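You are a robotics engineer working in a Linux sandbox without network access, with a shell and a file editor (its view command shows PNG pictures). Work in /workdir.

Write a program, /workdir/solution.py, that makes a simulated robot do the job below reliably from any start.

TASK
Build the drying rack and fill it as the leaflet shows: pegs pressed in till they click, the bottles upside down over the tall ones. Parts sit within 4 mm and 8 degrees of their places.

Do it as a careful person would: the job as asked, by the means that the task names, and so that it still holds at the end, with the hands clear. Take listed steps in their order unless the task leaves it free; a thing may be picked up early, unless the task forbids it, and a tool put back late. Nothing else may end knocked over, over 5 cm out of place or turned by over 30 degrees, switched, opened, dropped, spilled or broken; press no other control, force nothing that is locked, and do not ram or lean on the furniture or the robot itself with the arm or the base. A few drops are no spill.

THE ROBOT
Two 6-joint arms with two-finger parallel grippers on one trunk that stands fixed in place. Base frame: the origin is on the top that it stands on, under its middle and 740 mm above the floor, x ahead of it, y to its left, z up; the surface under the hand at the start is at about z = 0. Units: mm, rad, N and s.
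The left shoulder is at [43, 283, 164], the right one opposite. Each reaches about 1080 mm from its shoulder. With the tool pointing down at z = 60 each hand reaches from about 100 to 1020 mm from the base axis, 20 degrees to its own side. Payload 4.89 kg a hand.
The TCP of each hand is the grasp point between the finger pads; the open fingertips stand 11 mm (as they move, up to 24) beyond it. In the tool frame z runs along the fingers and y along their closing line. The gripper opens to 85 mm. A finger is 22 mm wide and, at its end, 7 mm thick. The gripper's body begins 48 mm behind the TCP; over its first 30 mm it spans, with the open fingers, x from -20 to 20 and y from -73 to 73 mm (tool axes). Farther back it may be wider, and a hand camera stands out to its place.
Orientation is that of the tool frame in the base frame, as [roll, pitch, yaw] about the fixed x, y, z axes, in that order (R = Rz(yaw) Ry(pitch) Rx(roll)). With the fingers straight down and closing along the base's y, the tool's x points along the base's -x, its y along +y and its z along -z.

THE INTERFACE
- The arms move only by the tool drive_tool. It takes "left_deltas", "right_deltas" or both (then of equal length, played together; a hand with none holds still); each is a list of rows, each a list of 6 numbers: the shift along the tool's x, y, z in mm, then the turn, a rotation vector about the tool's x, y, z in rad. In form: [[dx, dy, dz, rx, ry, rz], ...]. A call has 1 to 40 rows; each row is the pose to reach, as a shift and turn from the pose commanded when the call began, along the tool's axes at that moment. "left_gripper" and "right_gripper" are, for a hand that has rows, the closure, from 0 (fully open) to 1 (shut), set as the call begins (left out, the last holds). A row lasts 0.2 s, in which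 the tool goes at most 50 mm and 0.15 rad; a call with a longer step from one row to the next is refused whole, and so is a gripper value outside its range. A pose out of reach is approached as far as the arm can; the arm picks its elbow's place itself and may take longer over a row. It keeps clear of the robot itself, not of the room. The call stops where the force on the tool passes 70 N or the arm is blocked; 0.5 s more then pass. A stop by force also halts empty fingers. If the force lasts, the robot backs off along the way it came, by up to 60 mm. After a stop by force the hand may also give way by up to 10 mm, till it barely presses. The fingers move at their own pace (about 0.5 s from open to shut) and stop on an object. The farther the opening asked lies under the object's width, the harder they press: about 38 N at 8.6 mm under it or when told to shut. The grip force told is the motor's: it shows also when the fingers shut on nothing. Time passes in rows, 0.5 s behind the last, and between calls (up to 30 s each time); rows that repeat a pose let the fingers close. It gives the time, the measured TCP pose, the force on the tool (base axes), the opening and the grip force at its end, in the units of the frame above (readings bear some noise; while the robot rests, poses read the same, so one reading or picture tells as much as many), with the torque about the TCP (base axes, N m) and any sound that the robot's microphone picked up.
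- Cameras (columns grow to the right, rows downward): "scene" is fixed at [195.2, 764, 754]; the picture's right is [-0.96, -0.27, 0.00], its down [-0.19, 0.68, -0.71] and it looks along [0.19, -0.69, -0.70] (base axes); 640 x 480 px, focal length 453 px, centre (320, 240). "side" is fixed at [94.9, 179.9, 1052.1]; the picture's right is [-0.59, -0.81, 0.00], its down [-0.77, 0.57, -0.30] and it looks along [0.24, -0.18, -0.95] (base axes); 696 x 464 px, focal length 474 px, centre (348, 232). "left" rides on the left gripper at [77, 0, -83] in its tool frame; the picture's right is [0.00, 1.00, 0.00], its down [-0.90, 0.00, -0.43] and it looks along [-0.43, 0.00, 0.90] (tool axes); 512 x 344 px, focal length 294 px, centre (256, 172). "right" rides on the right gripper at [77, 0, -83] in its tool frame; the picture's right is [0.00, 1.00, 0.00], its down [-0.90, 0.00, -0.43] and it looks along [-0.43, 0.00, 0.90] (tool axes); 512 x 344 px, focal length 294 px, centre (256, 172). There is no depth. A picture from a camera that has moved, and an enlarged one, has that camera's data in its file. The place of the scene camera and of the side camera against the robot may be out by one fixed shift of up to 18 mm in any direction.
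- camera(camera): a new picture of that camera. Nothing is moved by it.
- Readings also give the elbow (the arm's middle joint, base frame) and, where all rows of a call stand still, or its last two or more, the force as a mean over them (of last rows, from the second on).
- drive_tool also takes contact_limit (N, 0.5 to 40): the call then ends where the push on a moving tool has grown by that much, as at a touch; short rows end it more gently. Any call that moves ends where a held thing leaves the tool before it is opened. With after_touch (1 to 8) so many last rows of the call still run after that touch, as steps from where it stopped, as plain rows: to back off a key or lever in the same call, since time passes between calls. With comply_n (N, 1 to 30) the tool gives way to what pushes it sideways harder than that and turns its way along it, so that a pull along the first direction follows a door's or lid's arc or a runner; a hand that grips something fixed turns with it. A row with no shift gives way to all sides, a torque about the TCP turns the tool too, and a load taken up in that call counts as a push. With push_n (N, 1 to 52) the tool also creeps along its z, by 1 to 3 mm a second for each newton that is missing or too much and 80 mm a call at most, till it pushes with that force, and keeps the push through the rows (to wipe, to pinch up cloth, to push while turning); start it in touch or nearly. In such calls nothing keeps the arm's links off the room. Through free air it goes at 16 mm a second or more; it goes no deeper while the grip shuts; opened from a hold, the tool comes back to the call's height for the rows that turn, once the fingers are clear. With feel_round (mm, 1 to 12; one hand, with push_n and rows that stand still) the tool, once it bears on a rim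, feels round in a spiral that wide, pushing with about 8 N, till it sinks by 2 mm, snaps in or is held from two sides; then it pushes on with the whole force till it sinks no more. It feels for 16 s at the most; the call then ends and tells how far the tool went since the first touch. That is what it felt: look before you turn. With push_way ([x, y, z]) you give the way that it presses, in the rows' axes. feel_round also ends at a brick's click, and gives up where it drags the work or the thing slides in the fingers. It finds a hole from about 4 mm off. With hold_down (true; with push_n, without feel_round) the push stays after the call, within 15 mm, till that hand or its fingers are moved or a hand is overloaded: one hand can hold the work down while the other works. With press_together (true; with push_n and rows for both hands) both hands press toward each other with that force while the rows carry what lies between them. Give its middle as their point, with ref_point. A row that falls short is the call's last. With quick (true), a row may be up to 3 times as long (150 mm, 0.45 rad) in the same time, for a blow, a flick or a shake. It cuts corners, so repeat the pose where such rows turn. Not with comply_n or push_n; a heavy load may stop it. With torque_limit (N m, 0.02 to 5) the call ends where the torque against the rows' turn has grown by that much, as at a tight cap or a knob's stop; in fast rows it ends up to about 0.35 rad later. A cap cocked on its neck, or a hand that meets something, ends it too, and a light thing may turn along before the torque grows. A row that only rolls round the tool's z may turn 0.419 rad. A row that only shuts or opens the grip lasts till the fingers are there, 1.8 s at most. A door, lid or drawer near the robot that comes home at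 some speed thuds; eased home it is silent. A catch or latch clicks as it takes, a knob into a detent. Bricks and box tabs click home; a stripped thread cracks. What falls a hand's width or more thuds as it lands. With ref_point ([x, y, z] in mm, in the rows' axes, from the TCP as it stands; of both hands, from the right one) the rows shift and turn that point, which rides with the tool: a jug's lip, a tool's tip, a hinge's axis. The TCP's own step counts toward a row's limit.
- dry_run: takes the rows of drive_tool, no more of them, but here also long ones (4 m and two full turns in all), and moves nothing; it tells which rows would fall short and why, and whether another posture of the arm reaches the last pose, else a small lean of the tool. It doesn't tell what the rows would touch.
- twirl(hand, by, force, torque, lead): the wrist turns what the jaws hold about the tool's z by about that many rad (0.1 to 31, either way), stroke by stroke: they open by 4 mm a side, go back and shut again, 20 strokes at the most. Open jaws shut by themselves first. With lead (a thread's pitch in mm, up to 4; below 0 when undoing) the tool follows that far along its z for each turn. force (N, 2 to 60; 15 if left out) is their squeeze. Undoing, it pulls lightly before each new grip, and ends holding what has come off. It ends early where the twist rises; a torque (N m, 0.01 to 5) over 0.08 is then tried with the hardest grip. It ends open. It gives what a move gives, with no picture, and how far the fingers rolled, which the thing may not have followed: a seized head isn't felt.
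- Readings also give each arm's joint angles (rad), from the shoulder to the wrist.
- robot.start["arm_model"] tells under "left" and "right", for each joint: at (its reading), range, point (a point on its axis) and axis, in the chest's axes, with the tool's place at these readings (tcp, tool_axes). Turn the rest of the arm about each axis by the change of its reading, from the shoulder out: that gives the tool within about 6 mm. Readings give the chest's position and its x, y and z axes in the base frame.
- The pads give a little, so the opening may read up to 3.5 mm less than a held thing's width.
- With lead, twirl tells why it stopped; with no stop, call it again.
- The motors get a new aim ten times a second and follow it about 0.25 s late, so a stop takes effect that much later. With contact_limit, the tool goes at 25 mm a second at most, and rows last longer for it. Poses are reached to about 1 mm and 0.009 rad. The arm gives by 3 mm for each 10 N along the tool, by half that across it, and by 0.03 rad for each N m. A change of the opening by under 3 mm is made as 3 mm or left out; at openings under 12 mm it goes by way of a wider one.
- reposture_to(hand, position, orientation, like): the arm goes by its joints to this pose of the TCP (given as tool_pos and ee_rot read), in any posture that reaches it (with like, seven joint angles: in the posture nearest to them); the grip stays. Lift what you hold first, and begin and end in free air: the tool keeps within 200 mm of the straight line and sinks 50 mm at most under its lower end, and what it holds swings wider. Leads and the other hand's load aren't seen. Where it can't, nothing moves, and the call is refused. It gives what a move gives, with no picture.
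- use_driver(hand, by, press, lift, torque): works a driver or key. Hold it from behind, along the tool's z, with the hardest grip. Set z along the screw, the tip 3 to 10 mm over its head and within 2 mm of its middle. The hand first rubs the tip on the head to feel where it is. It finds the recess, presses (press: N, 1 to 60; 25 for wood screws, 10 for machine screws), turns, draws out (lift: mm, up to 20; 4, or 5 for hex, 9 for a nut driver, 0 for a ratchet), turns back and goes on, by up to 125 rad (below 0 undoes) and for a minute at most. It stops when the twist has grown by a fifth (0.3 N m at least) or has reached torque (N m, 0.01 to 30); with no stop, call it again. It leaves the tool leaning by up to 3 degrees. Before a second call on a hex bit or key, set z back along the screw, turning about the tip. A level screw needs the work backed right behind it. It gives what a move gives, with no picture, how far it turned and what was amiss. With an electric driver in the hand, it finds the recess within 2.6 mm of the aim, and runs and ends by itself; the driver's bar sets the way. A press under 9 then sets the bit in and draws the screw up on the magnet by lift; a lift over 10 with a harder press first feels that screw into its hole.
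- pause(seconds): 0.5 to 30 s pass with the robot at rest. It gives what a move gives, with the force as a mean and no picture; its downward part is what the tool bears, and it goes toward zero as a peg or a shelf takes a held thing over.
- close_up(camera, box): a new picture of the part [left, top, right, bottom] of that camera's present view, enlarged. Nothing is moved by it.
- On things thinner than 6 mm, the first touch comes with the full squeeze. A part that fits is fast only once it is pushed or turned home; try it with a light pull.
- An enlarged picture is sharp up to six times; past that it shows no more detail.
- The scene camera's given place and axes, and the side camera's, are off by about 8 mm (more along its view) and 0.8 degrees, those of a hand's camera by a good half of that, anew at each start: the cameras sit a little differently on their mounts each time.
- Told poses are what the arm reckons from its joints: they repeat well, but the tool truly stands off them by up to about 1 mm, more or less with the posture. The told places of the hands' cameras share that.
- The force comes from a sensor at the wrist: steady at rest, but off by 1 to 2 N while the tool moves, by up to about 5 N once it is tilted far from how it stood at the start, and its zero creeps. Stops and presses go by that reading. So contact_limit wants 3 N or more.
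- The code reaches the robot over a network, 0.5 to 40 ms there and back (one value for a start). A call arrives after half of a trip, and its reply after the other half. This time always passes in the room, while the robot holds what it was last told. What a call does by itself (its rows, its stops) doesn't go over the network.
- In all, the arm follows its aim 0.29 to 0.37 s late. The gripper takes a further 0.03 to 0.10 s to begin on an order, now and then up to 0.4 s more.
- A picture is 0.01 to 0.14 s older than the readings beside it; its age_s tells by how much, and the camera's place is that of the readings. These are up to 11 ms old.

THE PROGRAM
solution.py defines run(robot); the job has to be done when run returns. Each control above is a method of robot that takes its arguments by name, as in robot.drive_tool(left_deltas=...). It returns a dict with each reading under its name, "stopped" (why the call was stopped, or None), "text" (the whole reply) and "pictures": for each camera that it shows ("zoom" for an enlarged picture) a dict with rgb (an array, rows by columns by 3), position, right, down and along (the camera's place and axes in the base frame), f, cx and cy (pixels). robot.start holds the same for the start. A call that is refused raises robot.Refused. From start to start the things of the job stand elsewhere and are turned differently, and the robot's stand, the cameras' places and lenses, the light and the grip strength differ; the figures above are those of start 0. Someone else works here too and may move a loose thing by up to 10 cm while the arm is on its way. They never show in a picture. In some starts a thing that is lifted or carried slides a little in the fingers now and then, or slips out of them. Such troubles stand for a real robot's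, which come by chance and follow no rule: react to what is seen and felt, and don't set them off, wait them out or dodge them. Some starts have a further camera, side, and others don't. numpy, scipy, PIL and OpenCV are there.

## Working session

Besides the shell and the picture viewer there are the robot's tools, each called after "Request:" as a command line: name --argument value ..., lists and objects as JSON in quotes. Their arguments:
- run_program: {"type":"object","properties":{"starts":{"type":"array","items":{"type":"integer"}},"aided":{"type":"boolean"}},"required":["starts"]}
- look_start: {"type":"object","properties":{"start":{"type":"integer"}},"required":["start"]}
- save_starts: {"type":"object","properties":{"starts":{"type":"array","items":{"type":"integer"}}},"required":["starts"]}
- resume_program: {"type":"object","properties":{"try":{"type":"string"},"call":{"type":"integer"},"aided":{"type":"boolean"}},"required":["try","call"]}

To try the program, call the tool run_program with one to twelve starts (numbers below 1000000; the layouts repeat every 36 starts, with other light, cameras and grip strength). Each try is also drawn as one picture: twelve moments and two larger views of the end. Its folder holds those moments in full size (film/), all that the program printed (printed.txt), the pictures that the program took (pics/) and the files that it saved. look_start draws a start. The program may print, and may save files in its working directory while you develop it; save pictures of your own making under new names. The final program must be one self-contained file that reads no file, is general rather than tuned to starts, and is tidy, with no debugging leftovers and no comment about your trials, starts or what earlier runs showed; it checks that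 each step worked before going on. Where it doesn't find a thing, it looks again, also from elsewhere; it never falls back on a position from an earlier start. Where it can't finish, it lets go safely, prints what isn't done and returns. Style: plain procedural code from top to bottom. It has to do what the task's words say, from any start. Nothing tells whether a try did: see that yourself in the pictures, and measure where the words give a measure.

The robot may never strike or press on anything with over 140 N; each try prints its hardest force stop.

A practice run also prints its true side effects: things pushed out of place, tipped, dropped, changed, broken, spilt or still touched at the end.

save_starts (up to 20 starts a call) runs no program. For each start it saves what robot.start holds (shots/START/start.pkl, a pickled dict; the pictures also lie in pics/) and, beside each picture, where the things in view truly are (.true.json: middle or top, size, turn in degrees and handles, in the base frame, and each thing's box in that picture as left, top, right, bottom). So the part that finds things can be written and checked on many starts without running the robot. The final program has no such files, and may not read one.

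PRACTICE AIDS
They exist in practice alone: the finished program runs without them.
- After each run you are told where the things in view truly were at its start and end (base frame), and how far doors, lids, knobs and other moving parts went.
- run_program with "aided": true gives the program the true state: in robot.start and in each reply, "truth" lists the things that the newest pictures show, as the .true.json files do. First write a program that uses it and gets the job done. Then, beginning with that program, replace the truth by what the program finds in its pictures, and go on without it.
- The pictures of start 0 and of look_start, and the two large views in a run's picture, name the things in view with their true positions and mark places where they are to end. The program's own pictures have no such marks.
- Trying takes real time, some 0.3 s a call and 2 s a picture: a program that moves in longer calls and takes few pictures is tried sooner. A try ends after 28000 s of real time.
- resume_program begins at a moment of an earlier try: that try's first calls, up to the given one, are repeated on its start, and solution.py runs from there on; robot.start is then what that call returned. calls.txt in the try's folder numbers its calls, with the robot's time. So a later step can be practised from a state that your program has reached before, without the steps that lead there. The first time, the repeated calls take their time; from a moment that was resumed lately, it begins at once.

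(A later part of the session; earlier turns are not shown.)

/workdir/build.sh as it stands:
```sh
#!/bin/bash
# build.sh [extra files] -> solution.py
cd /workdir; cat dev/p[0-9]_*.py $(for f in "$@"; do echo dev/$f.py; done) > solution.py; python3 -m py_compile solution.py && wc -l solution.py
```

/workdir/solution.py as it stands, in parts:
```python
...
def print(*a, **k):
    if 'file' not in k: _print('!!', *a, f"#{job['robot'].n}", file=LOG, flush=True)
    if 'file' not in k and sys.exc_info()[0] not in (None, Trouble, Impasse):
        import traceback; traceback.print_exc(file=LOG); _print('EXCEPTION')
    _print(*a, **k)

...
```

View /workdir/runs/052_start252066/film.png

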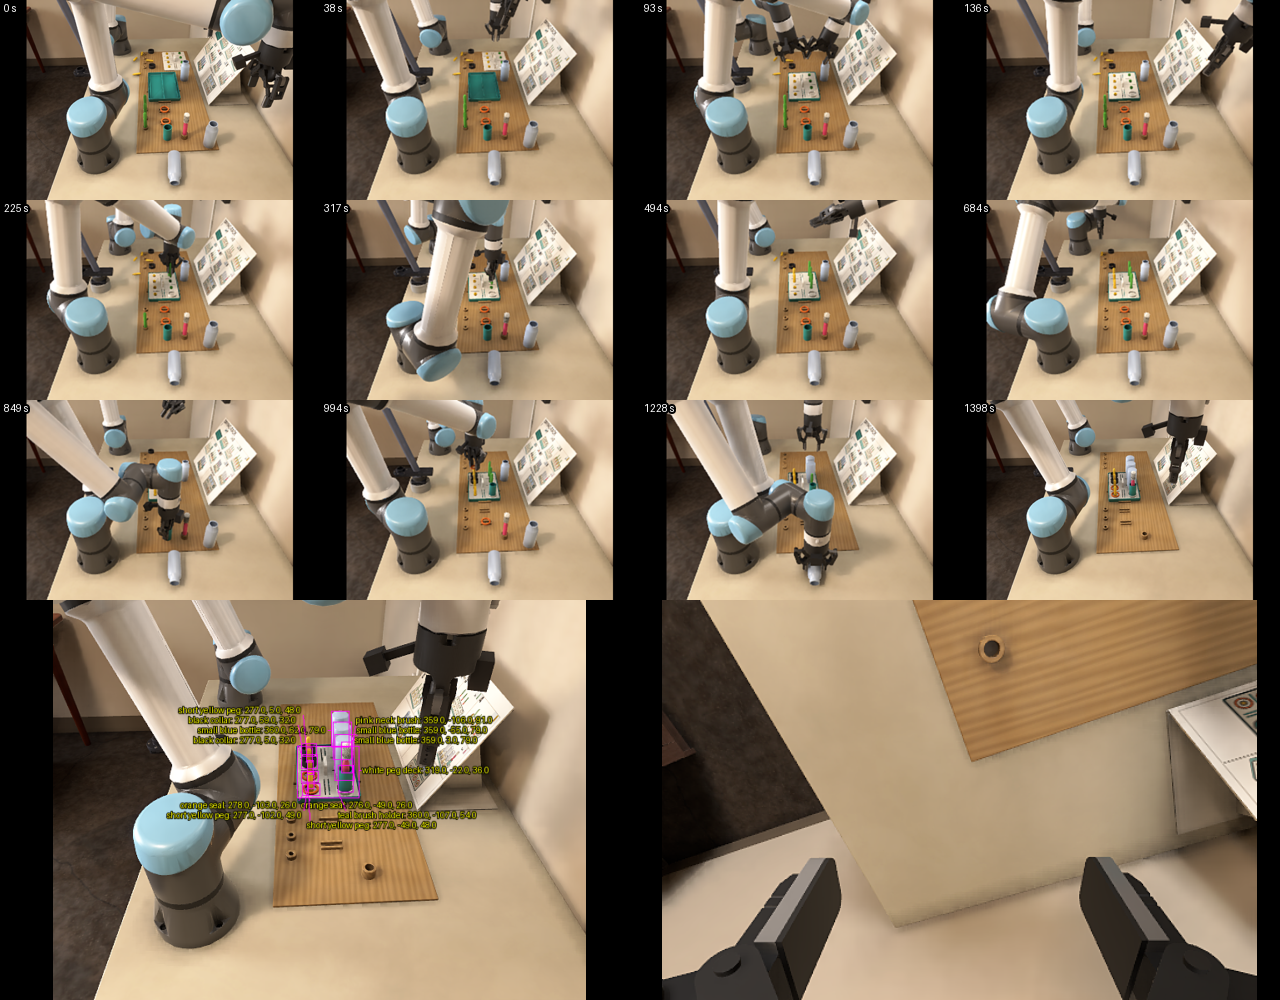

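```bash
cd /workdir; ./build.sh; md5sum solution.py; cp -r dev /tmp/dev_bak14; sed -n 140,525p solution.py
```

```text
2258 solution.py
e5759286477b21299b726717112f4c33  solution.py
PARKED = [np.array([pan, -0.35, 1.85, 1.5, 1.57, 0.0]) for pan in (-0.35, -1.3, -2.5)]

# Nearer to the axis of its shoulder than this, the wrist could lead the arm over into another posture.
LEAST_REACH = 155.0

# How far the tool drifts away from its shoulder for each newton that it pushes down with.
DRIFT = 0.075

# The state of the job, set up by run:
#   robot, now, load      the robot, its latest readings, and what each hand holds
#   things, fixtures      the things that have been seen, with their poses, and the fixed solids round them
#   board, overview       the pose of the board, and the first views of it
#   lost, fallen          where a part was last lost, and the kinds of parts that may have fallen
#   tried, balks          the ways tried at the present step, and how often its part would not go in
#   clicked, troubled     whether the present peg has clicked, and whether the last step went wrong
#   offsets               how far the joints of each arm truly stand from their readings
#   calibrated, correction, balance, focal      what is known of each hand camera
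job = {}


class Trouble(Exception):
    """A step has not worked out; it may be tried again."""


class Impasse(Exception):
    """The job cannot go on."""


# ---------------------------------------------------------------- poses

def unit(v):
    return np.asarray(v, float) / np.linalg.norm(v, axis=-1, keepdims=True)


def frame(place, z=Z, x=X):
    """The pose at a place with this z axis, its x axis as near to x as can be."""
    z = unit(z)
    y = np.cross(z, x)
    y = unit(y if np.linalg.norm(y) > 1e-6 else np.cross(z, np.roll(x, 1)))
    pose = np.eye(4)
    pose[:3] = np.column_stack([np.cross(y, z), y, z, place])
    return pose


def turn(vector, place=(0, 0, 0)):
    """The pose of a rotation vector and a place; also of many at once."""
    rotation = Rotation.from_rotvec(vector).as_matrix()
    pose = np.zeros(rotation.shape[:-2] + (4, 4))
    pose[..., :3, :3], pose[..., :3, 3], pose[..., 3, 3] = rotation, place, 1
    return pose


def shifted(pose, by):
    pose = np.array(pose)
    pose[..., :3, 3] += by
    return pose


def apply(pose, points):
    return np.asarray(points, float) @ np.swapaxes(pose[..., :3, :3], -1, -2) + pose[..., None, :3, 3]


def steps(start, ends):
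    """The shifts and rotation vectors from one pose to others, along its own axes."""
    relative = np.linalg.inv(start) @ ends
    return relative[..., :3, 3], Rotation.from_matrix(relative[..., :3, :3]).as_rotvec()


def angle(a, b):
    return np.degrees(np.arccos(np.clip(np.dot(unit(a), unit(b)), -1, 1)))


def straight(start, end, step=45.0):
    """Poses on the straight way to the end pose."""
    shift, rotation = steps(start, end)
    count = int(max(np.linalg.norm(shift) / step, np.linalg.norm(rotation) / 0.14)) + 1
    shares = np.linspace(0, 1, count + 1)[1:, None]
    return start @ turn(shares * rotation, shares * shift)


# ---------------------------------------------------------------- kinematics

def mirror(hand):
    return np.array([1.0, -1.0 if hand == "left" else 1.0, 1.0, 1.0])


def forward(hand, joints):
    """The tool pose, and the two ends of each limb from the base to the gripper."""
    q = [np.asarray(joints, float)[..., i, None] for i in range(6)]
    out, side = np.cos(q[0]) * X + np.sin(q[0]) * Y, np.cos(q[0]) * Y - np.sin(q[0]) * X
    shoulder = SHOULDER + 0 * out
    elbow = shoulder + UPPER_ARM * (np.sin(q[1]) * out + np.cos(q[1]) * Z)
    wrist = elbow + FOREARM * (np.sin(q[1] + q[2]) * out + np.cos(q[1] + q[2]) * Z)
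    pitch = q[1] + q[2] - q[3]
    link = np.cos(pitch) * out - np.sin(pitch) * Z
    z = np.cos(q[4]) * side - np.sin(q[4]) * (np.cos(pitch) * Z + np.sin(pitch) * out)
    x = -np.cos(q[5]) * link - np.sin(q[5]) * np.cross(z, link)
    knee = wrist + SIDE_STEP * side
    hub = knee + WRIST * link
    pose = np.zeros(z.shape[:-1] + (4, 4))
    pose[..., :3, :], pose[..., 3, 3] = np.stack([x, np.cross(z, x), z, hub + TOOL * z], -1), 1
    limbs = [(shoulder - 160 * Z, shoulder + 8 * Z), (shoulder, shoulder + 150 * side),
             (shoulder + 138 * side, elbow + 138 * side), (elbow + 150 * side, elbow + 20 * side),
             (elbow + 7 * side, wrist + 7 * side), (wrist - 12 * side, knee), (knee - 18 * link, hub),
             (hub - 18 * z, hub + 110 * z)]
    flip = mirror(hand)
    return pose * np.outer(flip, flip), np.stack([np.stack(ends, -2) for ends in limbs], -3) * flip[:3]


def inverse(hand, pose):
    """The joint angles for a tool pose with the elbow up; not a number where it is out of reach."""
    pose = pose * np.outer(mirror(hand), mirror(hand))
    x, z = pose[..., :3, 0], pose[..., :3, 2]
    hub = pose[..., :3, 3] - TOOL * z - SHOULDER
    with np.errstate(invalid="ignore"):
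        pan = np.arctan2(hub[..., 1], hub[..., 0]) - np.arcsin(SIDE_STEP / np.hypot(hub[..., 0], hub[..., 1]))
        out = np.cos(pan)[..., None] * X + np.sin(pan)[..., None] * Y
        pitch = np.arctan2(-(z * out).sum(-1), -z[..., 2])
        link = np.cos(pitch)[..., None] * out - np.sin(pitch)[..., None] * Z
        wrist = hub - WRIST * link
        ahead, up = (wrist * out).sum(-1), wrist[..., 2]
        elbow = np.arccos((ahead ** 2 + up ** 2 - UPPER_ARM ** 2 - FOREARM ** 2) / (2 * UPPER_ARM * FOREARM))
        lift = np.arctan2(ahead, up) - np.arctan2(FOREARM * np.sin(elbow), UPPER_ARM + FOREARM * np.cos(elbow))
        bend = (lift + elbow - pitch + 1.3) % (2 * np.pi) - 1.3
        swing = np.arccos((z * np.cross(Z, out)).sum(-1))
        roll = np.arctan2(-(x * np.cross(z, link)).sum(-1), -(x * link).sum(-1))
    return np.stack([pan, lift, elbow, bend, swing, roll], -1)


def in_range(joints, margin=0.0):
    return ((joints > JOINT_LOW + margin) & (joints < JOINT_HIGH - margin)).all(-1)


def stray(hand, joints):
    """The shift and turn from the told pose of a hand to its true one, in this posture."""
    return forward(hand, joints)[0] @ np.linalg.inv(forward(hand, joints - job["offsets"][hand])[0])


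def posture(hand):
    return np.delete(job["now"][hand + "_joint angles"], 2) + job["offsets"][hand]


def tool(hand):
    rotation = Rotation.from_euler("xyz", job["now"][hand + "_ee_rot"])
    return stray(hand, posture(hand)) @ turn(rotation.as_rotvec(), job["now"][hand + "_tool_pos"])


def force_on(hand):
    return np.array(job["now"][hand + "_contact_force"])


def gap(hand):
    return job["now"][hand + "_finger_gap"]


def fingertip(opening):
    """How far the fingertips stand beyond the TCP at this opening."""
    return np.sqrt(57.5 ** 2 - (opening / 2 - 5.7) ** 2) - 33.3


# ---------------------------------------------------------------- room for the arms

def box(pose, spans, skin=0.0):
    """A solid as one row: middle, axes, half sizes, whether it is round, and the thickness of its skin."""
    spans = np.array(spans, float)
    return np.r_[apply(pose, [spans.mean(1)])[0], pose[:3, :3].T.ravel(), np.diff(spans)[:, 0] / 2, 0, skin]


def cylinder(start, end, radius, skin=0.0):
    start, end = np.asarray(start, float), np.asarray(end, float)
    axes = frame(start, end - start)[:3, :3]
    return np.r_[(start + end) / 2, axes.T.ravel(), radius, radius, np.linalg.norm(end - start) / 2, 1, skin]


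CAMERA = frame((77, 0, -83), (-0.4302, 0, 0.9028), Y)
DRAWN_BACK = turn(np.zeros((4, 3)), np.outer([0, -20, -45, -70], Z))
MAST = [cylinder((0, 0, 97), (-170, 0, 870), 0, 20), cylinder((-170, 0, 800), (-170, 0, 930), 0, 70)]
MAST_FOOT = [cylinder((0, 0, 0), (0, 0, 70), 48, 6), box(np.eye(4), ((-105, 68), (-20, 20), (75, 105)), 6)]
FEET = MAST_FOOT + [cylinder((SHOULDER[0], y, low), (SHOULDER[0], y, high), radius, 10)
                    for y in (SHOULDER[1], -SHOULDER[1]) for low, high, radius in ((0, 100, 73), (39, 85, 95))]


def distances(points, solids):
    """The signed distance from each point to the nearest of the solids."""
    solids = np.array(solids).reshape(-1, 17)
    if points.size > 30000:
        return np.concatenate([distances(some, solids) for some in np.array_split(points, points.size // 15000)])
    low, high = points.reshape(-1, 3).min(0, initial=np.inf), points.reshape(-1, 3).max(0, initial=-np.inf)
    reach = (np.abs(solids[:, 3:12].reshape(-1, 3, 3)) * solids[:, 12:15, None]).sum(1) + solids[:, 16:] + FAR
    solids = solids[((solids[:, :3] + reach > low) & (solids[:, :3] - reach < high)).all(1)].astype(np.float32)
    if not len(solids):
        return np.full(points.shape[:-1], FAR)
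    points = points.astype(np.float32)
    a, b, c = [np.abs(points @ solids[:, i:i + 3].T - (solids[:, :3] * solids[:, i:i + 3]).sum(1)) for i in (3, 6, 9)]
    is_round = solids[:, 15] > 0
    a = np.where(is_round, np.sqrt(a * a + b * b), a) - solids[:, 12]
    b = np.where(is_round, np.float32(-1e3), b - solids[:, 13])
    c = c - solids[:, 14]
    outside = np.sqrt(np.maximum(a, 0) ** 2 + np.maximum(b, 0) ** 2 + np.maximum(c, 0) ** 2)
    return (outside + np.minimum(np.maximum(np.maximum(a, b), c), 0) - solids[:, 16]).min(-1)


def finger_boxes(opening):
    """The spans of the two pads and of the plates behind them, in the tool frame."""
    half, tip = opening / 2, fingertip(opening)
    return [((-width, width), sorted((side * (half + near), side * (half + far))), (tip - 40, tip - short))
            for side in (1, -1) for width, near, far, short in ((11, 0, 7.5, 0), (7.5, 7.5, 13, 4.5))]


@functools.lru_cache(64)
def hand_balls(opening):
    """Balls (x, y, z, radius) that cover the gripper and its camera, in the tool frame, without the fingers."""
    half, tip, shut = opening / 2, fingertip(opening), 1 - opening / FULL_GAP
    joint, crank = np.array([half + 24, tip - 52]), np.array([62 - 7 * shut, -87 + 24 * shut])
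    knuckle, root = np.array([half + 8, tip - 47]), np.array([13, -77])
    balls = [(80, 0, -98, 22), (52, 0, -115, 10), (-42, 0, -92, 20), (-42, 0, -108, 20), (0, 0, -118, 40)]
    for side in (1, -1):
        balls += [(0, side * 14, -70, 22), (0, side * 28, -85, 20), (0, side * (half + 15), tip - 50, 13)]
        balls += [(x, side * y, z, 9) for x in (-6, 6) for y, z in np.linspace(joint, crank, 4)]
        balls += [(x, side * y, z, 7) for x in (-11, 11) for y, z in np.linspace(knuckle, root, 3, endpoint=False)]
    return np.array(balls, float)


@functools.lru_cache(64)
def finger_points(opening):
    """Points along the edges and faces of the fingers, as balls without a radius."""
    points = []
    for across, thick, along in finger_boxes(opening):
        points += itertools.product(np.linspace(*across, 5), thick, [along[1]], [0])
        points += itertools.product(np.linspace(*across, 3), thick, along[1] - np.array([5, 12, 22, 34]), [0])
    return np.array(points)


def part_balls(thing):
    """Balls that cover a part, in its own frame."""
    if thing["kind"] == "deck":
        return np.array([(x, y, 0, 14) for x in np.linspace(-62, 62, 5) for y in np.linspace(-102, 102, 8)])
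    length, radius = LENGTH[thing["kind"]], RADIUS[thing["kind"]]
    end = max(length / 2 - 0.6 * radius, 0)
    return np.array([(0, 0, z, 1.1 * radius) for z in np.linspace(-end, end, int(length / radius) + 1)])


def part_solids(thing):
    pose = thing["pose"]
    if thing["kind"] == "deck":
        studs = [(x, y, 8.0) for x, y in YELLOW_SOCKETS + GREEN_SOCKETS] + [HOLDER_SEAT + (21.0,)]
        return ([box(pose, [(-h, h) for h in DECK_HALF] + [(-DECK_THICKNESS, 0)]),
                 box(pose, TAB)]
                + [cylinder(*apply(pose, [(x, y, 0), (x, y, SOCKET_HEIGHT)]), r) for x, y, r in studs])
    if thing["kind"] == "tray":
        x, y = TRAY_HALF
        walls = [((-x, x), sorted((s * y, s * (y - 3)))) for s in (1, -1)]
        walls += [(sorted((s * x, s * (x - 3))), (-y, y)) for s in (1, -1)]
        return [box(pose, wall + ((6, TRAY_RIM),)) for wall in walls] + [box(pose, ((-x, x), (-y, y), (6, 12)))]
    if thing["kind"] == "leaflet":
        return [box(pose, [(-h - 3, h + 3) for h in BLOCKS["leaflet"][0]] + [(-130, 2)])]
    half = LENGTH[thing["kind"]] / 2
    return [cylinder(*apply(pose, [(0, 0, -half), (0, 0, half)]), RADIUS[thing["kind"]])]


def room_solids(but=None):
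    """All that stands on the table, and the furniture. What is on the deck has left the table with it."""
    things = [thing for thing in job["things"] if thing is not but and ("seat" not in thing or known("deck"))]
    return job["fixtures"] + [solid for thing in things for solid in part_solids(thing)]


def gripper_solids(pose, opening):
    balls = hand_balls(opening)
    solids = [np.r_[middle, np.eye(3).ravel(), 0, 0, 0, 0, radius]
              for middle, radius in zip(apply(pose, balls[:, :3]), balls[:, 3])]
    return solids + [box(pose, spans) for spans in finger_boxes(opening)]


def limb_distances(points, ends):
    """The distance of points to the middle line of a limb, for many postures at once."""
    along = (ends[:, 1] - ends[:, 0])[:, None]
    offset = points - ends[:, :1]
    share = np.clip((offset * along).sum(-1) / (along * along).sum(-1), 0, 1)
    return np.linalg.norm(offset - share[..., None] * along, axis=-1)


def arm_balls(hand, joints, opening, load=None):
    """Balls that cover an arm in many postures: their middles and radii, the limb of each, and the limbs' ends."""
    pose, limbs = forward(hand, np.atleast_2d(joints))
    counts = (0, 3, 9, 3, 10, 4, 4, 4)
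    groups = [hand_balls(opening), finger_points(opening)]
    if load is not None:
        balls = part_balls(load)
        groups.append(np.column_stack([apply(load["grip"], balls[:, :3]), balls[:, 3]]))
    middles = [np.linspace(limbs[:, i, 0], limbs[:, i, 1], count, axis=1) for i, count in enumerate(counts)]
    middles += [apply(pose, balls[:, :3]) for balls in groups]
    radii = np.concatenate([np.repeat(LIMB_RADII, counts)] + [balls[:, 3] for balls in groups])
    limb = np.repeat(np.arange(len(middles)), [m.shape[1] for m in middles])
    return np.concatenate(middles, 1), radii, limb, limbs


def leeway(hand, joints, opening, room, other=None, load=None, travelling=False):
    """By how many mm each posture keeps its safe distances; below zero where it does not.

    The columns are for the room, the arm itself, the two groups of solids of the other arm, and the height.
    A travelling arm keeps wide of everything, and high enough to pass over any part, wherever that may be put.
    """
    points, radii, limb, limbs = arm_balls(hand, joints, opening, load)
    margin = np.where(limb < 8, 10.0, np.where(limb == 8, 4.0, 0.8)) + 8.0 * travelling
    margin[limb == 1], margin[limb == 2] = SHOULDER_BERTH, 3.0
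    free = np.full((len(points), 5), 100.0)
    free[:, 0] = (distances(points, room) - radii - margin).min(1)
    free[:, 1] = (distances(points[:, limb > 3], FEET) - radii[limb > 3] - 0.8).min(1)
    free[:, 1] = np.minimum(free[:, 1], np.linalg.norm(limbs[:, 6, 1, :2] - limbs[:, 0, 0, :2], axis=1) - LEAST_REACH)
    for own, first, safe in ((0, 4, 22), (1, 4, 24), (2, 5, 40), (4, 8, 20)):
        far = limb >= first
        apart = limb_distances(points[:, far], limbs[:, own]) - radii[far] - LIMB_RADII[own] - safe
        free[:, 1] = np.minimum(free[:, 1], apart.min(1))
    if other is not None:
        free[:, 2] = (distances(points, other[0]) - radii - 22).min(1)
        free[:, 3] = (distances(points, other[1]) - radii - np.where(limb < 8, 22, margin)).min(1)
    if travelling:
        free[:, 4] = (points[..., 2] - radii)[:, limb > 3].min(1) - ABOVE_THINGS
    return free


def other_arm(hand, joints=None, opening=None):
    """The solids of the camera mast and the other arm; and those of them that a gripper may come nearer to."""
    other = OTHER[hand]
    pose, limbs = forward(other, posture(other) if joints is None else joints)
    gripper, load = gripper_solids(pose, opening or gap(other)), job["load"][other]
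    if load is not None and opening is None:
        gripper += part_solids({"kind": load["kind"], "pose": pose @ load["grip"]})
    arm = [cylinder(*ends, 0, radius) for ends, radius in zip(limbs, LIMB_RADII + LIMB_BERTHS)]
    return MAST + arm, MAST_FOOT + gripper


def effort(start, joints):
    """About how many seconds it takes from one posture to others."""
    return np.linalg.norm((joints - start) * np.array([2.4, 2.0, 1.6, 1.4, 1.4, 1.3]), axis=-1)


def way_is_free(start, end, check):
    count = int(np.linalg.norm((end - start) * JOINT_LEVERS) / 18) + 2
    way = np.linspace(start, end, count)[1:]
    return all(check(way[first::4]).all() for first in (2, 0, 1, 3) if len(way) > first)


def find_way(hand, goal, opening, patience):
    """Postures that lead an arm to the goal through free room, by two growing trees where need be; or None.

    An arm that is hemmed in where it starts may use up a growing part of its safe distances there.
    """
    start, room, other = posture(hand), room_solids(), other_arm(hand)

    def free_by(joints):
        return leeway(hand, joints, opening, room, other, job["load"][hand], travelling=True)

    ends = np.array([start, goal])
    slack = np.minimum(free_by(ends), 0) - 1

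    def check(joints):
        away = np.linalg.norm((joints - ends[:, None]) * JOINT_LEVERS, axis=-1)[..., None]
        needed = slack[:, None] + np.maximum(away - 60, 0) * np.array([0.1, 0.03, 0.05, 0.1, 0.25])
        return (free_by(joints) >= np.minimum(needed.min(0), 0)).all(1)

    if way_is_free(start, goal, check):
        return [start, goal]
    random = job["random"]
    trees = [[(start, [start])], [(goal, [goal])]]
    for attempt in range(patience):
        growing, facing = trees[attempt % 2], trees[1 - attempt % 2]
        stride = 1.5 if attempt < 25 else random.uniform(0.3, 1.2) ** 2
        slack[0] -= (0.01, 0, 0.03, 0.01, 0.1)
        aim = start + random.random() * (goal - start) + random.normal(size=6) * min(0.25 + attempt / 150, 1.0)
        node, way = min(growing, key=lambda entry: effort(entry[0], aim))
        aim = np.clip(node + (aim - node) * min(1, stride / effort(node, aim)), JOINT_LOW + 0.15, JOINT_HIGH - 0.1)
        if not (check(aim[None])[0] and way_is_free(node, aim, check)):
            continue
        growing.append((aim, way + [aim]))
        node, rest = min(facing, key=lambda entry: effort(entry[0], aim))
        if way_is_free(aim, node, check):
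            way = (way + [aim] + rest[::-1])[::-1 if attempt % 2 else 1]
            short = [0]
            while short[-1] < len(way) - 1:
                short.append(next(i for i in range(len(way) - 1, short[-1], -1)
                                  if i == short[-1] + 1 or way_is_free(way[short[-1]], way[i], check)))
            return [way[i] for i in short]
    return None
```

```bash
cd /workdir; ./build.sh; md5sum solution.py; grep -c "pickle\|Spy" solution.py; python3 -c "print([s%36 for s in (600013,612347,655561,700123,743210,777777)])"
```

```text
2258 solution.py
e5759286477b21299b726717112f4c33  solution.py
0
[1, 23, 1, 31, 26, 33]
```

Request:
run_program --starts '[600013,612347,655561,700123,743210,777777]'

```text
start 600013: the program ran to its end; ended at 1359 s after 998 calls; force stops 0; side effects: none; picture: runs/053_start600013/film.png
truly, at the start (base frame, mm): white peg deck middle [410.0, 250.0, 24.0], turned -90.0 degrees; small blue bottle middle [396.0, -206.0, 62.0], turned 90.0 degrees; small blue bottle middle [384.0, -292.0, 62.0], turned 176.0 degrees; small blue bottle middle [500.0, -360.0, 62.0], turned -74.0 degrees; black collar middle [288.0, 344.0, 15.0], turned 142.0 degrees; orange seal middle [315.0, -200.0, 17.0], turned -90.0 degrees; black collar middle [299.0, 152.0, 15.0], turned -145.0 degrees; orange seal middle [315.0, -275.0, 17.0], turned -90.0 degrees; teal brush holder middle [267.0, -347.0, 37.0], turned 2.0 degrees; pink neck brush middle [382.0, -355.0, 70.0], turned -90.0 degrees; tall green peg middle [230.0, -190.0, 51.0], turned -90.0 degrees; tall green peg middle [230.0, -245.0, 51.0], turned -90.0 degrees; tall green peg middle [230.0, -300.0, 51.0], turned -90.0 degrees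; short yellow peg middle [205.0, 241.0, 12.0], turned -101.0 degrees; short yellow peg middle [167.0, 270.0, 6.0], turned 153.0 degrees; short yellow peg middle [165.0, 321.0, 6.0], turned 30.0 degrees
truly, at the end (base frame, mm): white peg deck middle [321.0, -24.0, 36.0], turned -89.0 degrees; small blue bottle middle [361.0, 61.0, 79.0], turned 28.0 degrees; small blue bottle middle [360.0, 2.0, 79.0], turned -10.0 degrees; small blue bottle middle [362.0, -56.0, 79.0], turned -134.0 degrees; black collar middle [278.0, 2.0, 32.0], turned 128.0 degrees; orange seal middle [280.0, -52.0, 26.0], turned -72.0 degrees; black collar middle [277.0, 57.0, 32.0], turned -159.0 degrees; orange seal middle [280.0, -105.0, 26.0], turned -59.0 degrees; teal brush holder middle [362.0, -108.0, 54.0], turned 3.0 degrees; pink neck brush middle [362.0, -111.0, 91.0], turned -30.0 degrees; tall green peg middle [360.0, 61.0, 67.0], turned -75.0 degrees; tall green peg middle [361.0, 3.0, 67.0], turned -59.0 degrees; tall green peg middle [361.0, -55.0, 67.0], turned -74.0 degrees; short yellow peg middle [279.0, 3.0, 48.0], turned 5.0 degrees; short yellow peg middle [279.0, -51.0, 48.0], turned -103.0 degrees; short yellow peg middle [280.0, -106.0, 48.0], turned 95.0 degrees
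Trouble: there is no free way for the right arm.
Trouble: the collar is no longer where it was.
Trouble: the brush is no longer where it was.
The rack is built and filled.

start 612347: the program ran to its end; ended at 764 s after 704 calls; force stops 0; side effects: none; picture: runs/053_start612347/film.png
truly, at the start (base frame, mm): white peg deck middle [410.0, 400.0, 24.0], turned -90.0 degrees; small blue bottle middle [414.0, -53.0, 62.0], turned 29.0 degrees; small blue bottle middle [399.0, -150.0, 62.0], turned 24.0 degrees; small blue bottle middle [478.0, -230.0, 62.0], turned -52.0 degrees; black collar middle [220.0, 380.0, 15.0], turned 79.0 degrees; orange seal middle [315.0, -50.0, 17.0], turned -90.0 degrees; black collar middle [219.0, 294.0, 15.0], turned 100.0 degrees; orange seal middle [315.0, -125.0, 17.0], turned -90.0 degrees; teal brush holder middle [277.0, -239.0, 37.0], turned -21.0 degrees; pink neck brush middle [382.0, -205.0, 70.0], turned -90.0 degrees; tall green peg middle [230.0, -40.0, 51.0], turned -90.0 degrees; tall green peg middle [230.0, -95.0, 51.0], turned -90.0 degrees; tall green peg middle [230.0, -150.0, 51.0], turned -90.0 degrees; short yellow peg middle [172.0, 558.0, 6.0], turned -70.0 degrees; short yellow peg middle [277.0, 429.0, 12.0], turned 126.0 degrees; short yellow peg middle [299.0, 507.0, 12.0], turned 120.0 degrees
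truly, at the end (base frame, mm): white peg deck middle [321.0, 132.0, 36.0], turned -90.0 degrees; small blue bottle middle [414.0, -53.0, 62.0], turned 29.0 degrees; small blue bottle middle [399.0, -150.0, 62.0], turned 24.0 degrees; small blue bottle middle [478.0, -230.0, 62.0], turned -52.0 degrees; black collar middle [220.0, 380.0, 15.0], turned 79.0 degrees; orange seal middle [315.0, -50.0, 17.0], turned -90.0 degrees; black collar middle [219.0, 294.0, 15.0], turned 100.0 degrees; orange seal middle [315.0, -125.0, 17.0], turned -90.0 degrees; teal brush holder middle [277.0, -239.0, 37.0], turned -21.0 degrees; pink neck brush middle [382.0, -205.0, 70.0], turned -90.0 degrees; tall green peg middle [361.0, 216.0, 67.0], turned -90.0 degrees; tall green peg middle [361.0, 158.0, 67.0], turned -75.0 degrees; tall green peg middle [360.0, 99.0, 67.0], turned -75.0 degrees; short yellow peg middle [279.0, 105.0, 48.0], turned 53.0 degrees; short yellow peg middle [279.0, 213.0, 48.0], turned 25.0 degrees; short yellow peg middle [279.0, 159.0, 48.0], turned 34.0 degrees
Trouble: the left arm was stopped: stopped in row 16 (left hand): the held thing left the tool; the commanded pose is now the measured one.
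Trouble: the yellow peg has slipped out of the left hand.
Trouble: the yellow peg is no longer where it was.
Stopping: no yellow peg was found that can be taken.
Not in place: yellow peg, holder, collar, collar, seal, seal, bottle, bottle, bottle, brush.

start 655561: the program ran to its end; ended at 1174 s after 905 calls; force stops 0; side effects: none; picture: runs/053_start655561/film.png
truly, at the start (base frame, mm): white peg deck middle [410.0, 250.0, 24.0], turned -90.0 degrees; small blue bottle middle [396.0, -206.0, 62.0], turned 90.0 degrees; small blue bottle middle [384.0, -292.0, 62.0], turned 176.0 degrees; small blue bottle middle [500.0, -360.0, 62.0], turned -74.0 degrees; black collar middle [288.0, 344.0, 15.0], turned 142.0 degrees; orange seal middle [315.0, -200.0, 17.0], turned -90.0 degrees; black collar middle [299.0, 152.0, 15.0], turned -145.0 degrees; orange seal middle [315.0, -275.0, 17.0], turned -90.0 degrees; teal brush holder middle [267.0, -347.0, 37.0], turned 2.0 degrees; pink neck brush middle [382.0, -355.0, 70.0], turned -90.0 degrees; tall green peg middle [230.0, -190.0, 51.0], turned -90.0 degrees; tall green peg middle [230.0, -245.0, 51.0], turned -90.0 degrees; tall green peg middle [230.0, -300.0, 51.0], turned -90.0 degrees; short yellow peg middle [205.0, 241.0, 12.0], turned -101.0 degrees; short yellow peg middle [167.0, 270.0, 6.0], turned 153.0 degrees; short yellow peg middle [165.0, 321.0, 6.0], turned 30.0 degrees
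truly, at the end (base frame, mm): white peg deck middle [321.0, -19.0, 36.0], turned -90.0 degrees; small blue bottle middle [359.0, 65.0, 79.0], turned 38.0 degrees; small blue bottle middle [360.0, 6.0, 79.0], turned -56.0 degrees; small blue bottle middle [361.0, -52.0, 79.0], turned -137.0 degrees; black collar middle [278.0, 8.0, 32.0], turned 121.0 degrees; orange seal middle [279.0, -46.0, 26.0], turned -63.0 degrees; black collar middle [278.0, 62.0, 32.0], turned -160.0 degrees; orange seal middle [279.0, -100.0, 26.0], turned -58.0 degrees; teal brush holder middle [360.0, -104.0, 54.0], turned -3.0 degrees; pink neck brush middle [361.0, -103.0, 91.0], turned -33.0 degrees; tall green peg middle [360.0, 65.0, 67.0], turned -76.0 degrees; tall green peg middle [360.0, 7.0, 67.0], turned -61.0 degrees; tall green peg middle [360.0, -51.0, 67.0], turned -60.0 degrees; short yellow peg middle [278.0, 8.0, 48.0], turned 85.0 degrees; short yellow peg middle [279.0, -100.0, 48.0], turned -126.0 degrees; short yellow peg middle [278.0, 62.0, 48.0], turned 102.0 degrees
Trouble: the collar is no longer where it was.
The rack is built and filled.

start 700123: the program ran to its end; ended at 1186 s after 884 calls; force stops 0; side effects: none; picture: runs/053_start700123/film.png
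truly, at the start (base frame, mm): white peg deck middle [410.0, 250.0, 24.0], turned -90.0 degrees; small blue bottle middle [477.0, -117.0, 62.0], turned -81.0 degrees; small blue bottle middle [576.0, -294.0, 21.0], turned 83.0 degrees; small blue bottle middle [552.0, -489.0, 21.0], turned 51.0 degrees; black collar middle [287.0, 310.0, 15.0], turned -90.0 degrees; orange seal middle [315.0, -200.0, 17.0], turned -90.0 degrees; black collar middle [278.0, 154.0, 15.0], turned -3.0 degrees; orange seal middle [315.0, -275.0, 17.0], turned -90.0 degrees; teal brush holder middle [232.0, -402.0, 37.0], turned -103.0 degrees; pink neck brush middle [382.0, -355.0, 70.0], turned -90.0 degrees; tall green peg middle [230.0, -190.0, 51.0], turned -90.0 degrees; tall green peg middle [230.0, -245.0, 51.0], turned -90.0 degrees; tall green peg middle [230.0, -300.0, 51.0], turned -90.0 degrees; short yellow peg middle [163.0, 303.0, 6.0], turned 48.0 degrees; short yellow peg middle [263.0, 349.0, 12.0], turned -97.0 degrees; short yellow peg middle [165.0, 250.0, 6.0], turned 20.0 degrees
truly, at the end (base frame, mm): white peg deck middle [318.0, -21.0, 36.0], turned -90.0 degrees; small blue bottle middle [358.0, 64.0, 79.0], turned 155.0 degrees; small blue bottle middle [359.0, 4.0, 79.0], turned 142.0 degrees; small blue bottle middle [359.0, -54.0, 79.0], turned 24.0 degrees; black collar middle [277.0, 6.0, 32.0], turned -14.0 degrees; orange seal middle [277.0, -48.0, 26.0], turned -60.0 degrees; black collar middle [277.0, 61.0, 32.0], turned -2.0 degrees; orange seal middle [277.0, -102.0, 26.0], turned -46.0 degrees; teal brush holder middle [359.0, -106.0, 54.0], turned -58.0 degrees; pink neck brush middle [359.0, -106.0, 91.0], turned -45.0 degrees; tall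 green peg middle [359.0, 63.0, 67.0], turned -76.0 degrees; tall green peg middle [358.0, 5.0, 67.0], turned -60.0 degrees; tall green peg middle [358.0, -53.0, 67.0], turned -75.0 degrees; short yellow peg middle [277.0, 6.0, 48.0], turned -82.0 degrees; short yellow peg middle [277.0, 60.0, 48.0], turned -136.0 degrees
The rack is built and filled.

start 743210: the program ran to its end; ended at 1132 s after 900 calls; force stops 0; side effects: none; picture: runs/053_start743210/film.png
truly, at the start (base frame, mm): white peg deck middle [410.0, 350.0, 24.0], turned -90.0 degrees; small blue bottle middle [479.0, 186.0, 62.0], turned -14.0 degrees; small blue bottle middle [579.0, -165.0, 21.0], turned 84.0 degrees; small blue bottle middle [414.0, -172.0, 62.0], turned -154.0 degrees; black collar middle [281.0, 398.0, 15.0], turned 171.0 degrees; orange seal middle [315.0, -100.0, 17.0], turned -90.0 degrees; black collar middle [186.0, 116.0, 13.0], turned -35.0 degrees; orange seal middle [315.0, -175.0, 17.0], turned -90.0 degrees; teal brush holder middle [314.0, -303.0, 37.0], turned -70.0 degrees; pink neck brush middle [382.0, -255.0, 70.0], turned -90.0 degrees; tall green peg middle [230.0, -90.0, 51.0], turned -90.0 degrees; tall green peg middle [230.0, -145.0, 51.0], turned -90.0 degrees; tall green peg middle [230.0, -200.0, 51.0], turned -90.0 degrees; short yellow peg middle [238.0, 472.0, 12.0], turned 75.0 degrees; short yellow peg middle [298.0, 463.0, 12.0], turned -74.0 degrees; short yellow peg middle [213.0, 360.0, 12.0], turned 60.0 degrees
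truly, at the end (base frame, mm): white peg deck middle [321.0, 80.0, 36.0], turned -90.0 degrees; small blue bottle middle [361.0, 165.0, 79.0], turned 179.0 degrees; small blue bottle middle [361.0, 48.0, 79.0], turned 54.0 degrees; small blue bottle middle [362.0, 105.0, 79.0], turned -41.0 degrees; black collar middle [278.0, 108.0, 32.0], turned 111.0 degrees; orange seal middle [279.0, 54.0, 26.0], turned -46.0 degrees; black collar middle [278.0, 160.0, 32.0], turned -6.0 degrees; orange seal middle [279.0, 0.0, 26.0], turned -45.0 degrees; teal brush holder middle [361.0, -5.0, 54.0], turned -25.0 degrees; pink neck brush middle [361.0, -4.0, 91.0], turned -45.0 degrees; tall green peg middle [361.0, 164.0, 67.0], turned -75.0 degrees; tall green peg middle [361.0, 106.0, 67.0], turned -75.0 degrees; tall green peg middle [361.0, 48.0, 67.0], turned -77.0 degrees; short yellow peg middle [278.0, -1.0, 48.0], turned 68.0 degrees; short yellow peg middle [279.0, 54.0, 48.0], turned 176.0 degrees; short yellow peg middle [279.0, 107.0, 48.0], turned 101.0 degrees
Trouble: the left arm was stopped: stopped in row 6 (left hand): the held thing left the tool; the commanded pose is now the measured one.
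Trouble: the deck has slipped out of the left hand.
The rack is built and filled.

start 777777: the program ran to its end; ended at 1402 s after 1020 calls; force stops 0; side effects: none; picture: runs/053_start777777/film.png
truly, at the start (base frame, mm): white peg deck middle [410.0, 350.0, 24.0], turned -90.0 degrees; small blue bottle middle [450.0, 31.0, 62.0], turned -178.0 degrees; small blue bottle middle [448.0, -156.0, 62.0], turned -29.0 degrees; small blue bottle middle [351.0, -390.0, 21.0], turned -10.0 degrees; black collar middle [285.0, 449.0, 15.0], turned 87.0 degrees; orange seal middle [315.0, -100.0, 17.0], turned -90.0 degrees; black collar middle [190.0, 207.0, 14.0], turned 144.0 degrees; orange seal middle [315.0, -175.0, 17.0], turned -90.0 degrees; teal brush holder middle [309.0, -300.0, 37.0], turned 141.0 degrees; pink neck brush middle [382.0, -255.0, 70.0], turned -90.0 degrees; tall green peg middle [230.0, -90.0, 51.0], turned -90.0 degrees; tall green peg middle [230.0, -145.0, 51.0], turned -90.0 degrees; tall green peg middle [230.0, -200.0, 51.0], turned -90.0 degrees; short yellow peg middle [169.0, 463.0, 6.0], turned 135.0 degrees; short yellow peg middle [186.0, 346.0, 6.0], turned -92.0 degrees; short yellow peg middle [183.0, 384.0, 10.0], turned 138.0 degrees
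truly, at the end (base frame, mm): white peg deck middle [321.0, 78.0, 36.0], turned -90.0 degrees; small blue bottle middle [360.0, 161.0, 79.0], turned -50.0 degrees; small blue bottle middle [362.0, 105.0, 79.0], turned 30.0 degrees; small blue bottle middle [362.0, 44.0, 79.0], turned 60.0 degrees; black collar middle [279.0, 105.0, 32.0], turned 20.0 degrees; orange seal middle [279.0, 51.0, 26.0], turned -45.0 degrees; black collar middle [278.0, 159.0, 32.0], turned 116.0 degrees; orange seal middle [279.0, -4.0, 26.0], turned 0.0 degrees; teal brush holder middle [362.0, -8.0, 54.0], turned -173.0 degrees; pink neck brush middle [362.0, -8.0, 91.0], turned -45.0 degrees; tall green peg middle [361.0, 162.0, 67.0], turned -75.0 degrees; tall green peg middle [361.0, 104.0, 67.0], turned -74.0 degrees; tall green peg middle [361.0, 46.0, 67.0], turned -74.0 degrees; short yellow peg middle [280.0, -4.0, 48.0], turned -8.0 degrees; short yellow peg middle [279.0, 51.0, 48.0], turned 112.0 degrees; short yellow peg middle [279.0, 105.0, 48.0], turned -116.0 degrees
Trouble: the holder is no longer where it was.
The rack is built and filled.
```

View /workdir/runs/053_start612347/film.png

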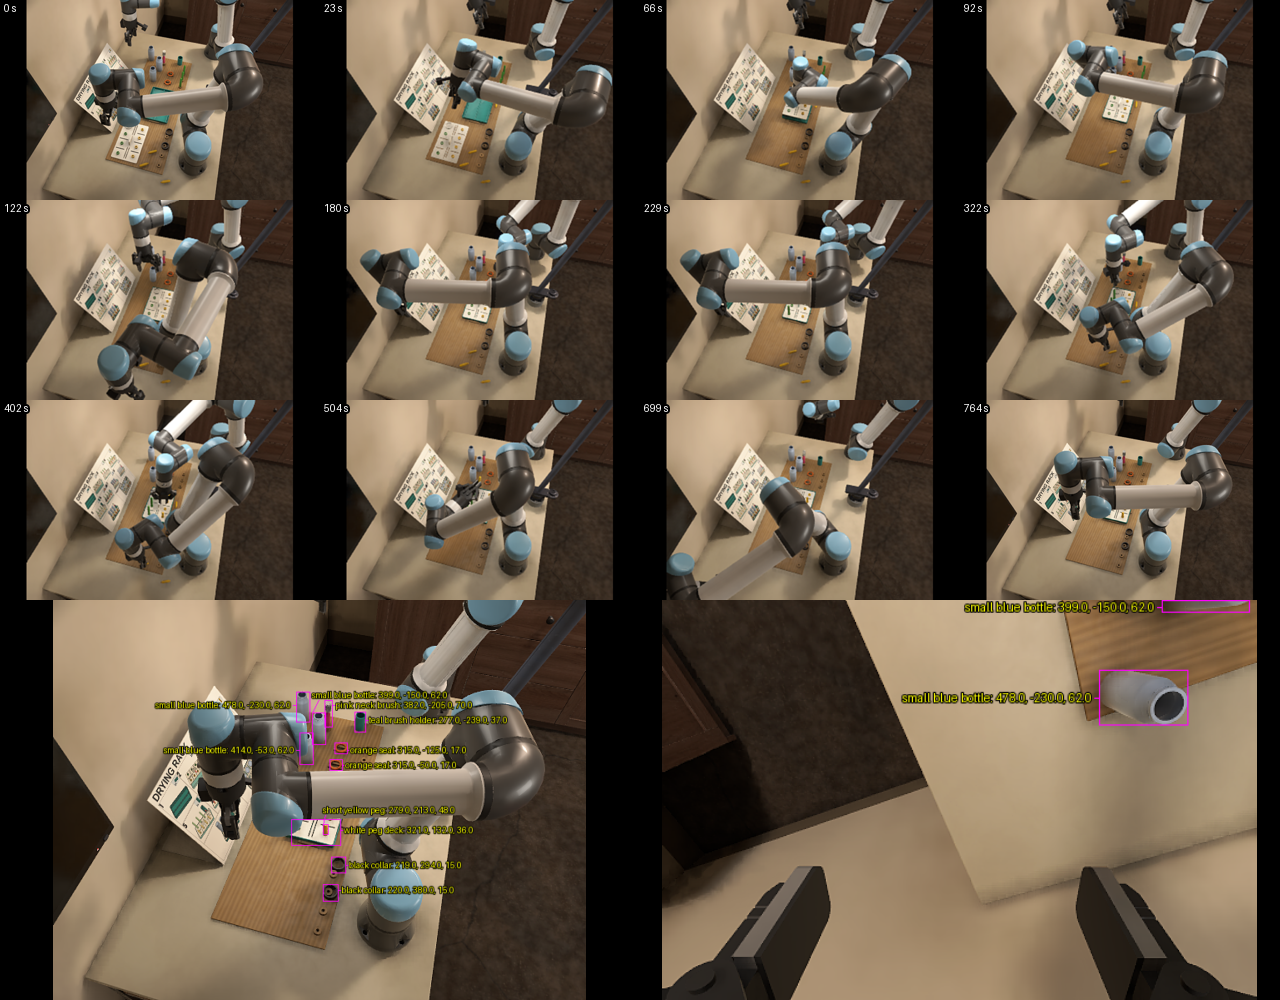

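```bash
cd /workdir; ls runs/053_start612347 runs/053_start612347/film; ls runs/053_start612347/pics | wc -l; ls runs/053_start612347/pics | tail -5; cat runs/053_start612347/printed.txt; cat dev/e7.py dev/e16.py dev/off.py
```

```text
runs/053_start612347:
calls.txt
film
film.png
pics
printed.txt
solution.py

runs/053_start612347/film:
00_0s.png
01_23s.png
02_66s.png
03_92s.png
04_122s.png
05_180s.png
06_229s.png
07_322s.png
08_402s.png
09_504s.png
10_699s.png
11_764s.png
852
749_zoom.png
750_zoom.json
750_zoom.png
751_zoom.json
751_zoom.png
Trouble: the left arm was stopped: stopped in row 16 (left hand): the held thing left the tool; the commanded pose is now the measured one.
Trouble: the yellow peg has slipped out of the left hand.
Trouble: the yellow peg is no longer where it was.
Stopping: no yellow peg was found that can be taken.
Not in place: yellow peg, holder, collar, collar, seal, seal, bottle, bottle, bottle, brush.
wrap('push_in', before=lambda h, pose: log('   aim', pose[:3, 3], tool(h)[:3, 3], force_on(h)))
TROUBLES[1] = 20
_run = run
def run(robot):
    try:
        _run(Spy(robot))
    except Abort as a:
        print('aborted', a)
    finally:
        dump(); import resource; log('end', job['robot'].n, job['now']['time'], 'MB', resource.getrusage(0).ru_maxrss / 1e3, 'cpu', time.process_time())
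def run(robot):
    try:
        t = robot.start['time']
        path = {983: '043_start216017/cp_11', 1023: '043_start216017/cp_11', 1002: '037_start45/cp_11', 840: '042_start106/cp_10'}[round(t)]
        restore(robot, f'/workdir/runs/{path}.pkl')
        if round(t) == 1023:
            forget(loose('seal')[0]); job['lost'] = np.array([275., 0, 30]); job['fallen'].add('seal'); job['troubled'] = True
        install(STEPS[:13])
    finally:
        dump()
# offline harness
import sys,time; sys.path.insert(0,'/workdir/dev'); sys.path.insert(0,'/workdir')
from vs import *
import os
for p in sorted(glob.glob('/workdir/dev/p[0-9]_*.py')): exec(compile(open(p).read(),p,'exec'))
np.set_printoptions(suppress=True,precision=2,linewidth=170)
def reset():
    job.clear(); job.update(offsets=dict.fromkeys(HANDS,0),fallen=set(),tried=[],things=[],fixtures=[],load={h:None for h in HANDS},random=np.random.default_rng(0),correction={h:np.eye(4) for h in HANDS},balance={h:np.ones(3) for h in HANDS},focal={h:293.9 for h in HANDS})
reset()
def from_shot(p):
    now={}
    for h in HANDS:
        now[h+'_tool_pos']=p['tool'][h][:3,3]; now[h+'_ee_rot']=Rotation.from_matrix(p['tool'][h][:3,:3]).as_euler('xyz'); now[h+'_joint angles']=np.insert(p['q'][h],2,0); now[h+'_finger_gap']=p['gap'][h]
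    job['now']=now; return make_view(p['cam'],p,p['rgb'])
def from_view(v):
    job['now']=v['now']; m=v['mount']
    w=make_view(v['hand'],dict(position=m[:3,3],along=m[:3,2],right=m[:3,0],f=v['f'],cx=v['centre'][0],cy=v['centre'][1]),v['rgb']); return w
def draw(view,things,reach=1.2,crop=None,up=1):
    im=view['rgb'].copy(); e=cv2.morphologyEx(view['robot'].astype(np.uint8),cv2.MORPH_GRADIENT,np.ones((3,3)))>0; im[e]=(255,0,255)
    im=cv2.resize(im,None,fx=up,fy=up,interpolation=cv2.INTER_CUBIC); allp=[]
    for t in things:
        P,N,o,c,f,sh=find_edges(t,view,[],reach)
        if not len(P): continue
        for p,q,cc in zip(project(view,P)[0],project(view,P+N*o[:,None])[0],c):
            cv2.circle(im,tuple(np.int32(((p+.5)*up-.5)*8)),8,(255,0,0),-1,cv2.LINE_AA,3)
        allp.append(project(view,P)[0]*up)
    if crop and allp:
        a=np.concatenate(allp); lo=np.maximum(a.min(0)-crop,0).astype(int); hi=(a.max(0)+crop).astype(int); im=im[lo[1]:hi[1],lo[0]:hi[0]]
    return im
def rv(V,i):
    """replay view i of a run's views.pkl, with the job as it then was"""
    v=V[i]; job.update(offsets=v.get('offsets',dict.fromkeys(HANDS,0)),now=v['now'],correction=dict(v['correction']),balance=dict(v['balance']),load=dict(v['load']),things=[dict(t) for t in v['things']],calibrated=set(HANDS),lost=None,tried=[])
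    for t in job['things']:
        if 'seat' not in t and t['kind'] in OUTLINES: t['views']=[]
    if known('tray'): set_fixtures(known('tray')[0]['pose'])
    m=v['mount']; rgb=v['rgb'] if v['rgb'].ndim==3 else cv2.imdecode(v['rgb'],1)
    w=make_view(v['hand'],dict(position=m[:3,3],along=m[:3,2],right=m[:3,0],f=v['f'],cx=v['centre'][0]+.5,cy=v['centre'][1]+.5),np.ascontiguousarray(rgb[...,::-1])); w['id']=i; w['mount']=m; return w
def runviews(r): return pickle.load(open(glob.glob(f'/workdir/runs/{r}*/views.pkl')[0],'rb'))
def crop(v,p,half=70,colour=None,things=()):
    q,s=project(v,[p]); q=q[0]; h=half/s[0]*0.75
    M=np.float32([[160/(2*h),0,-(q[0]-h)*160/(2*h)],[0,160/(2*h),-(q[1]-h)*160/(2*h)]])
    a=cv2.warpAffine(v['rgb'],M,(160,160),flags=cv2.INTER_CUBIC)
    b=np.dstack([cv2.warpAffine(np.uint8(colour_map(v,colour)*255*(1-.6*v['robot'])),M,(160,160))]*3) if colour else a.copy()
    for t in things:
        P=find_edges(t,v,[],1.2)[0]
        for x in (project(v,P)[0]@M[:,:2].T+M[:,2] if len(P) else ()): cv2.circle(b,tuple(np.int32(x*8)),6,(255,0,0),-1,cv2.LINE_AA,3)
    return np.hstack([a,b])
def grid(ims,labels=None,cols=4):
    ims=[np.ascontiguousarray(i) for i in ims]
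    for i,im in enumerate(ims): cv2.putText(im,str(labels[i] if labels else i),(3,12),0,0.42,(255,255,0),1,cv2.LINE_AA)
    ims=ims+[0*ims[0]]*(-len(ims)%cols)
    cv2.imwrite('/workdir/m.png',np.vstack([np.hstack(ims[k:k+cols]) for k in range(0,len(ims),cols)])[...,::-1])
def sees(v,p,b=20):
    q=project(v,[p])[0][0]; H,W=v['rgb'].shape[:2]
    return b<q[0]<W-b and b<q[1]<H-b and not v['robot'][int(q[1]),int(q[0])] and apply(np.linalg.inv(camera(v)),[p])[0,2]>0
```

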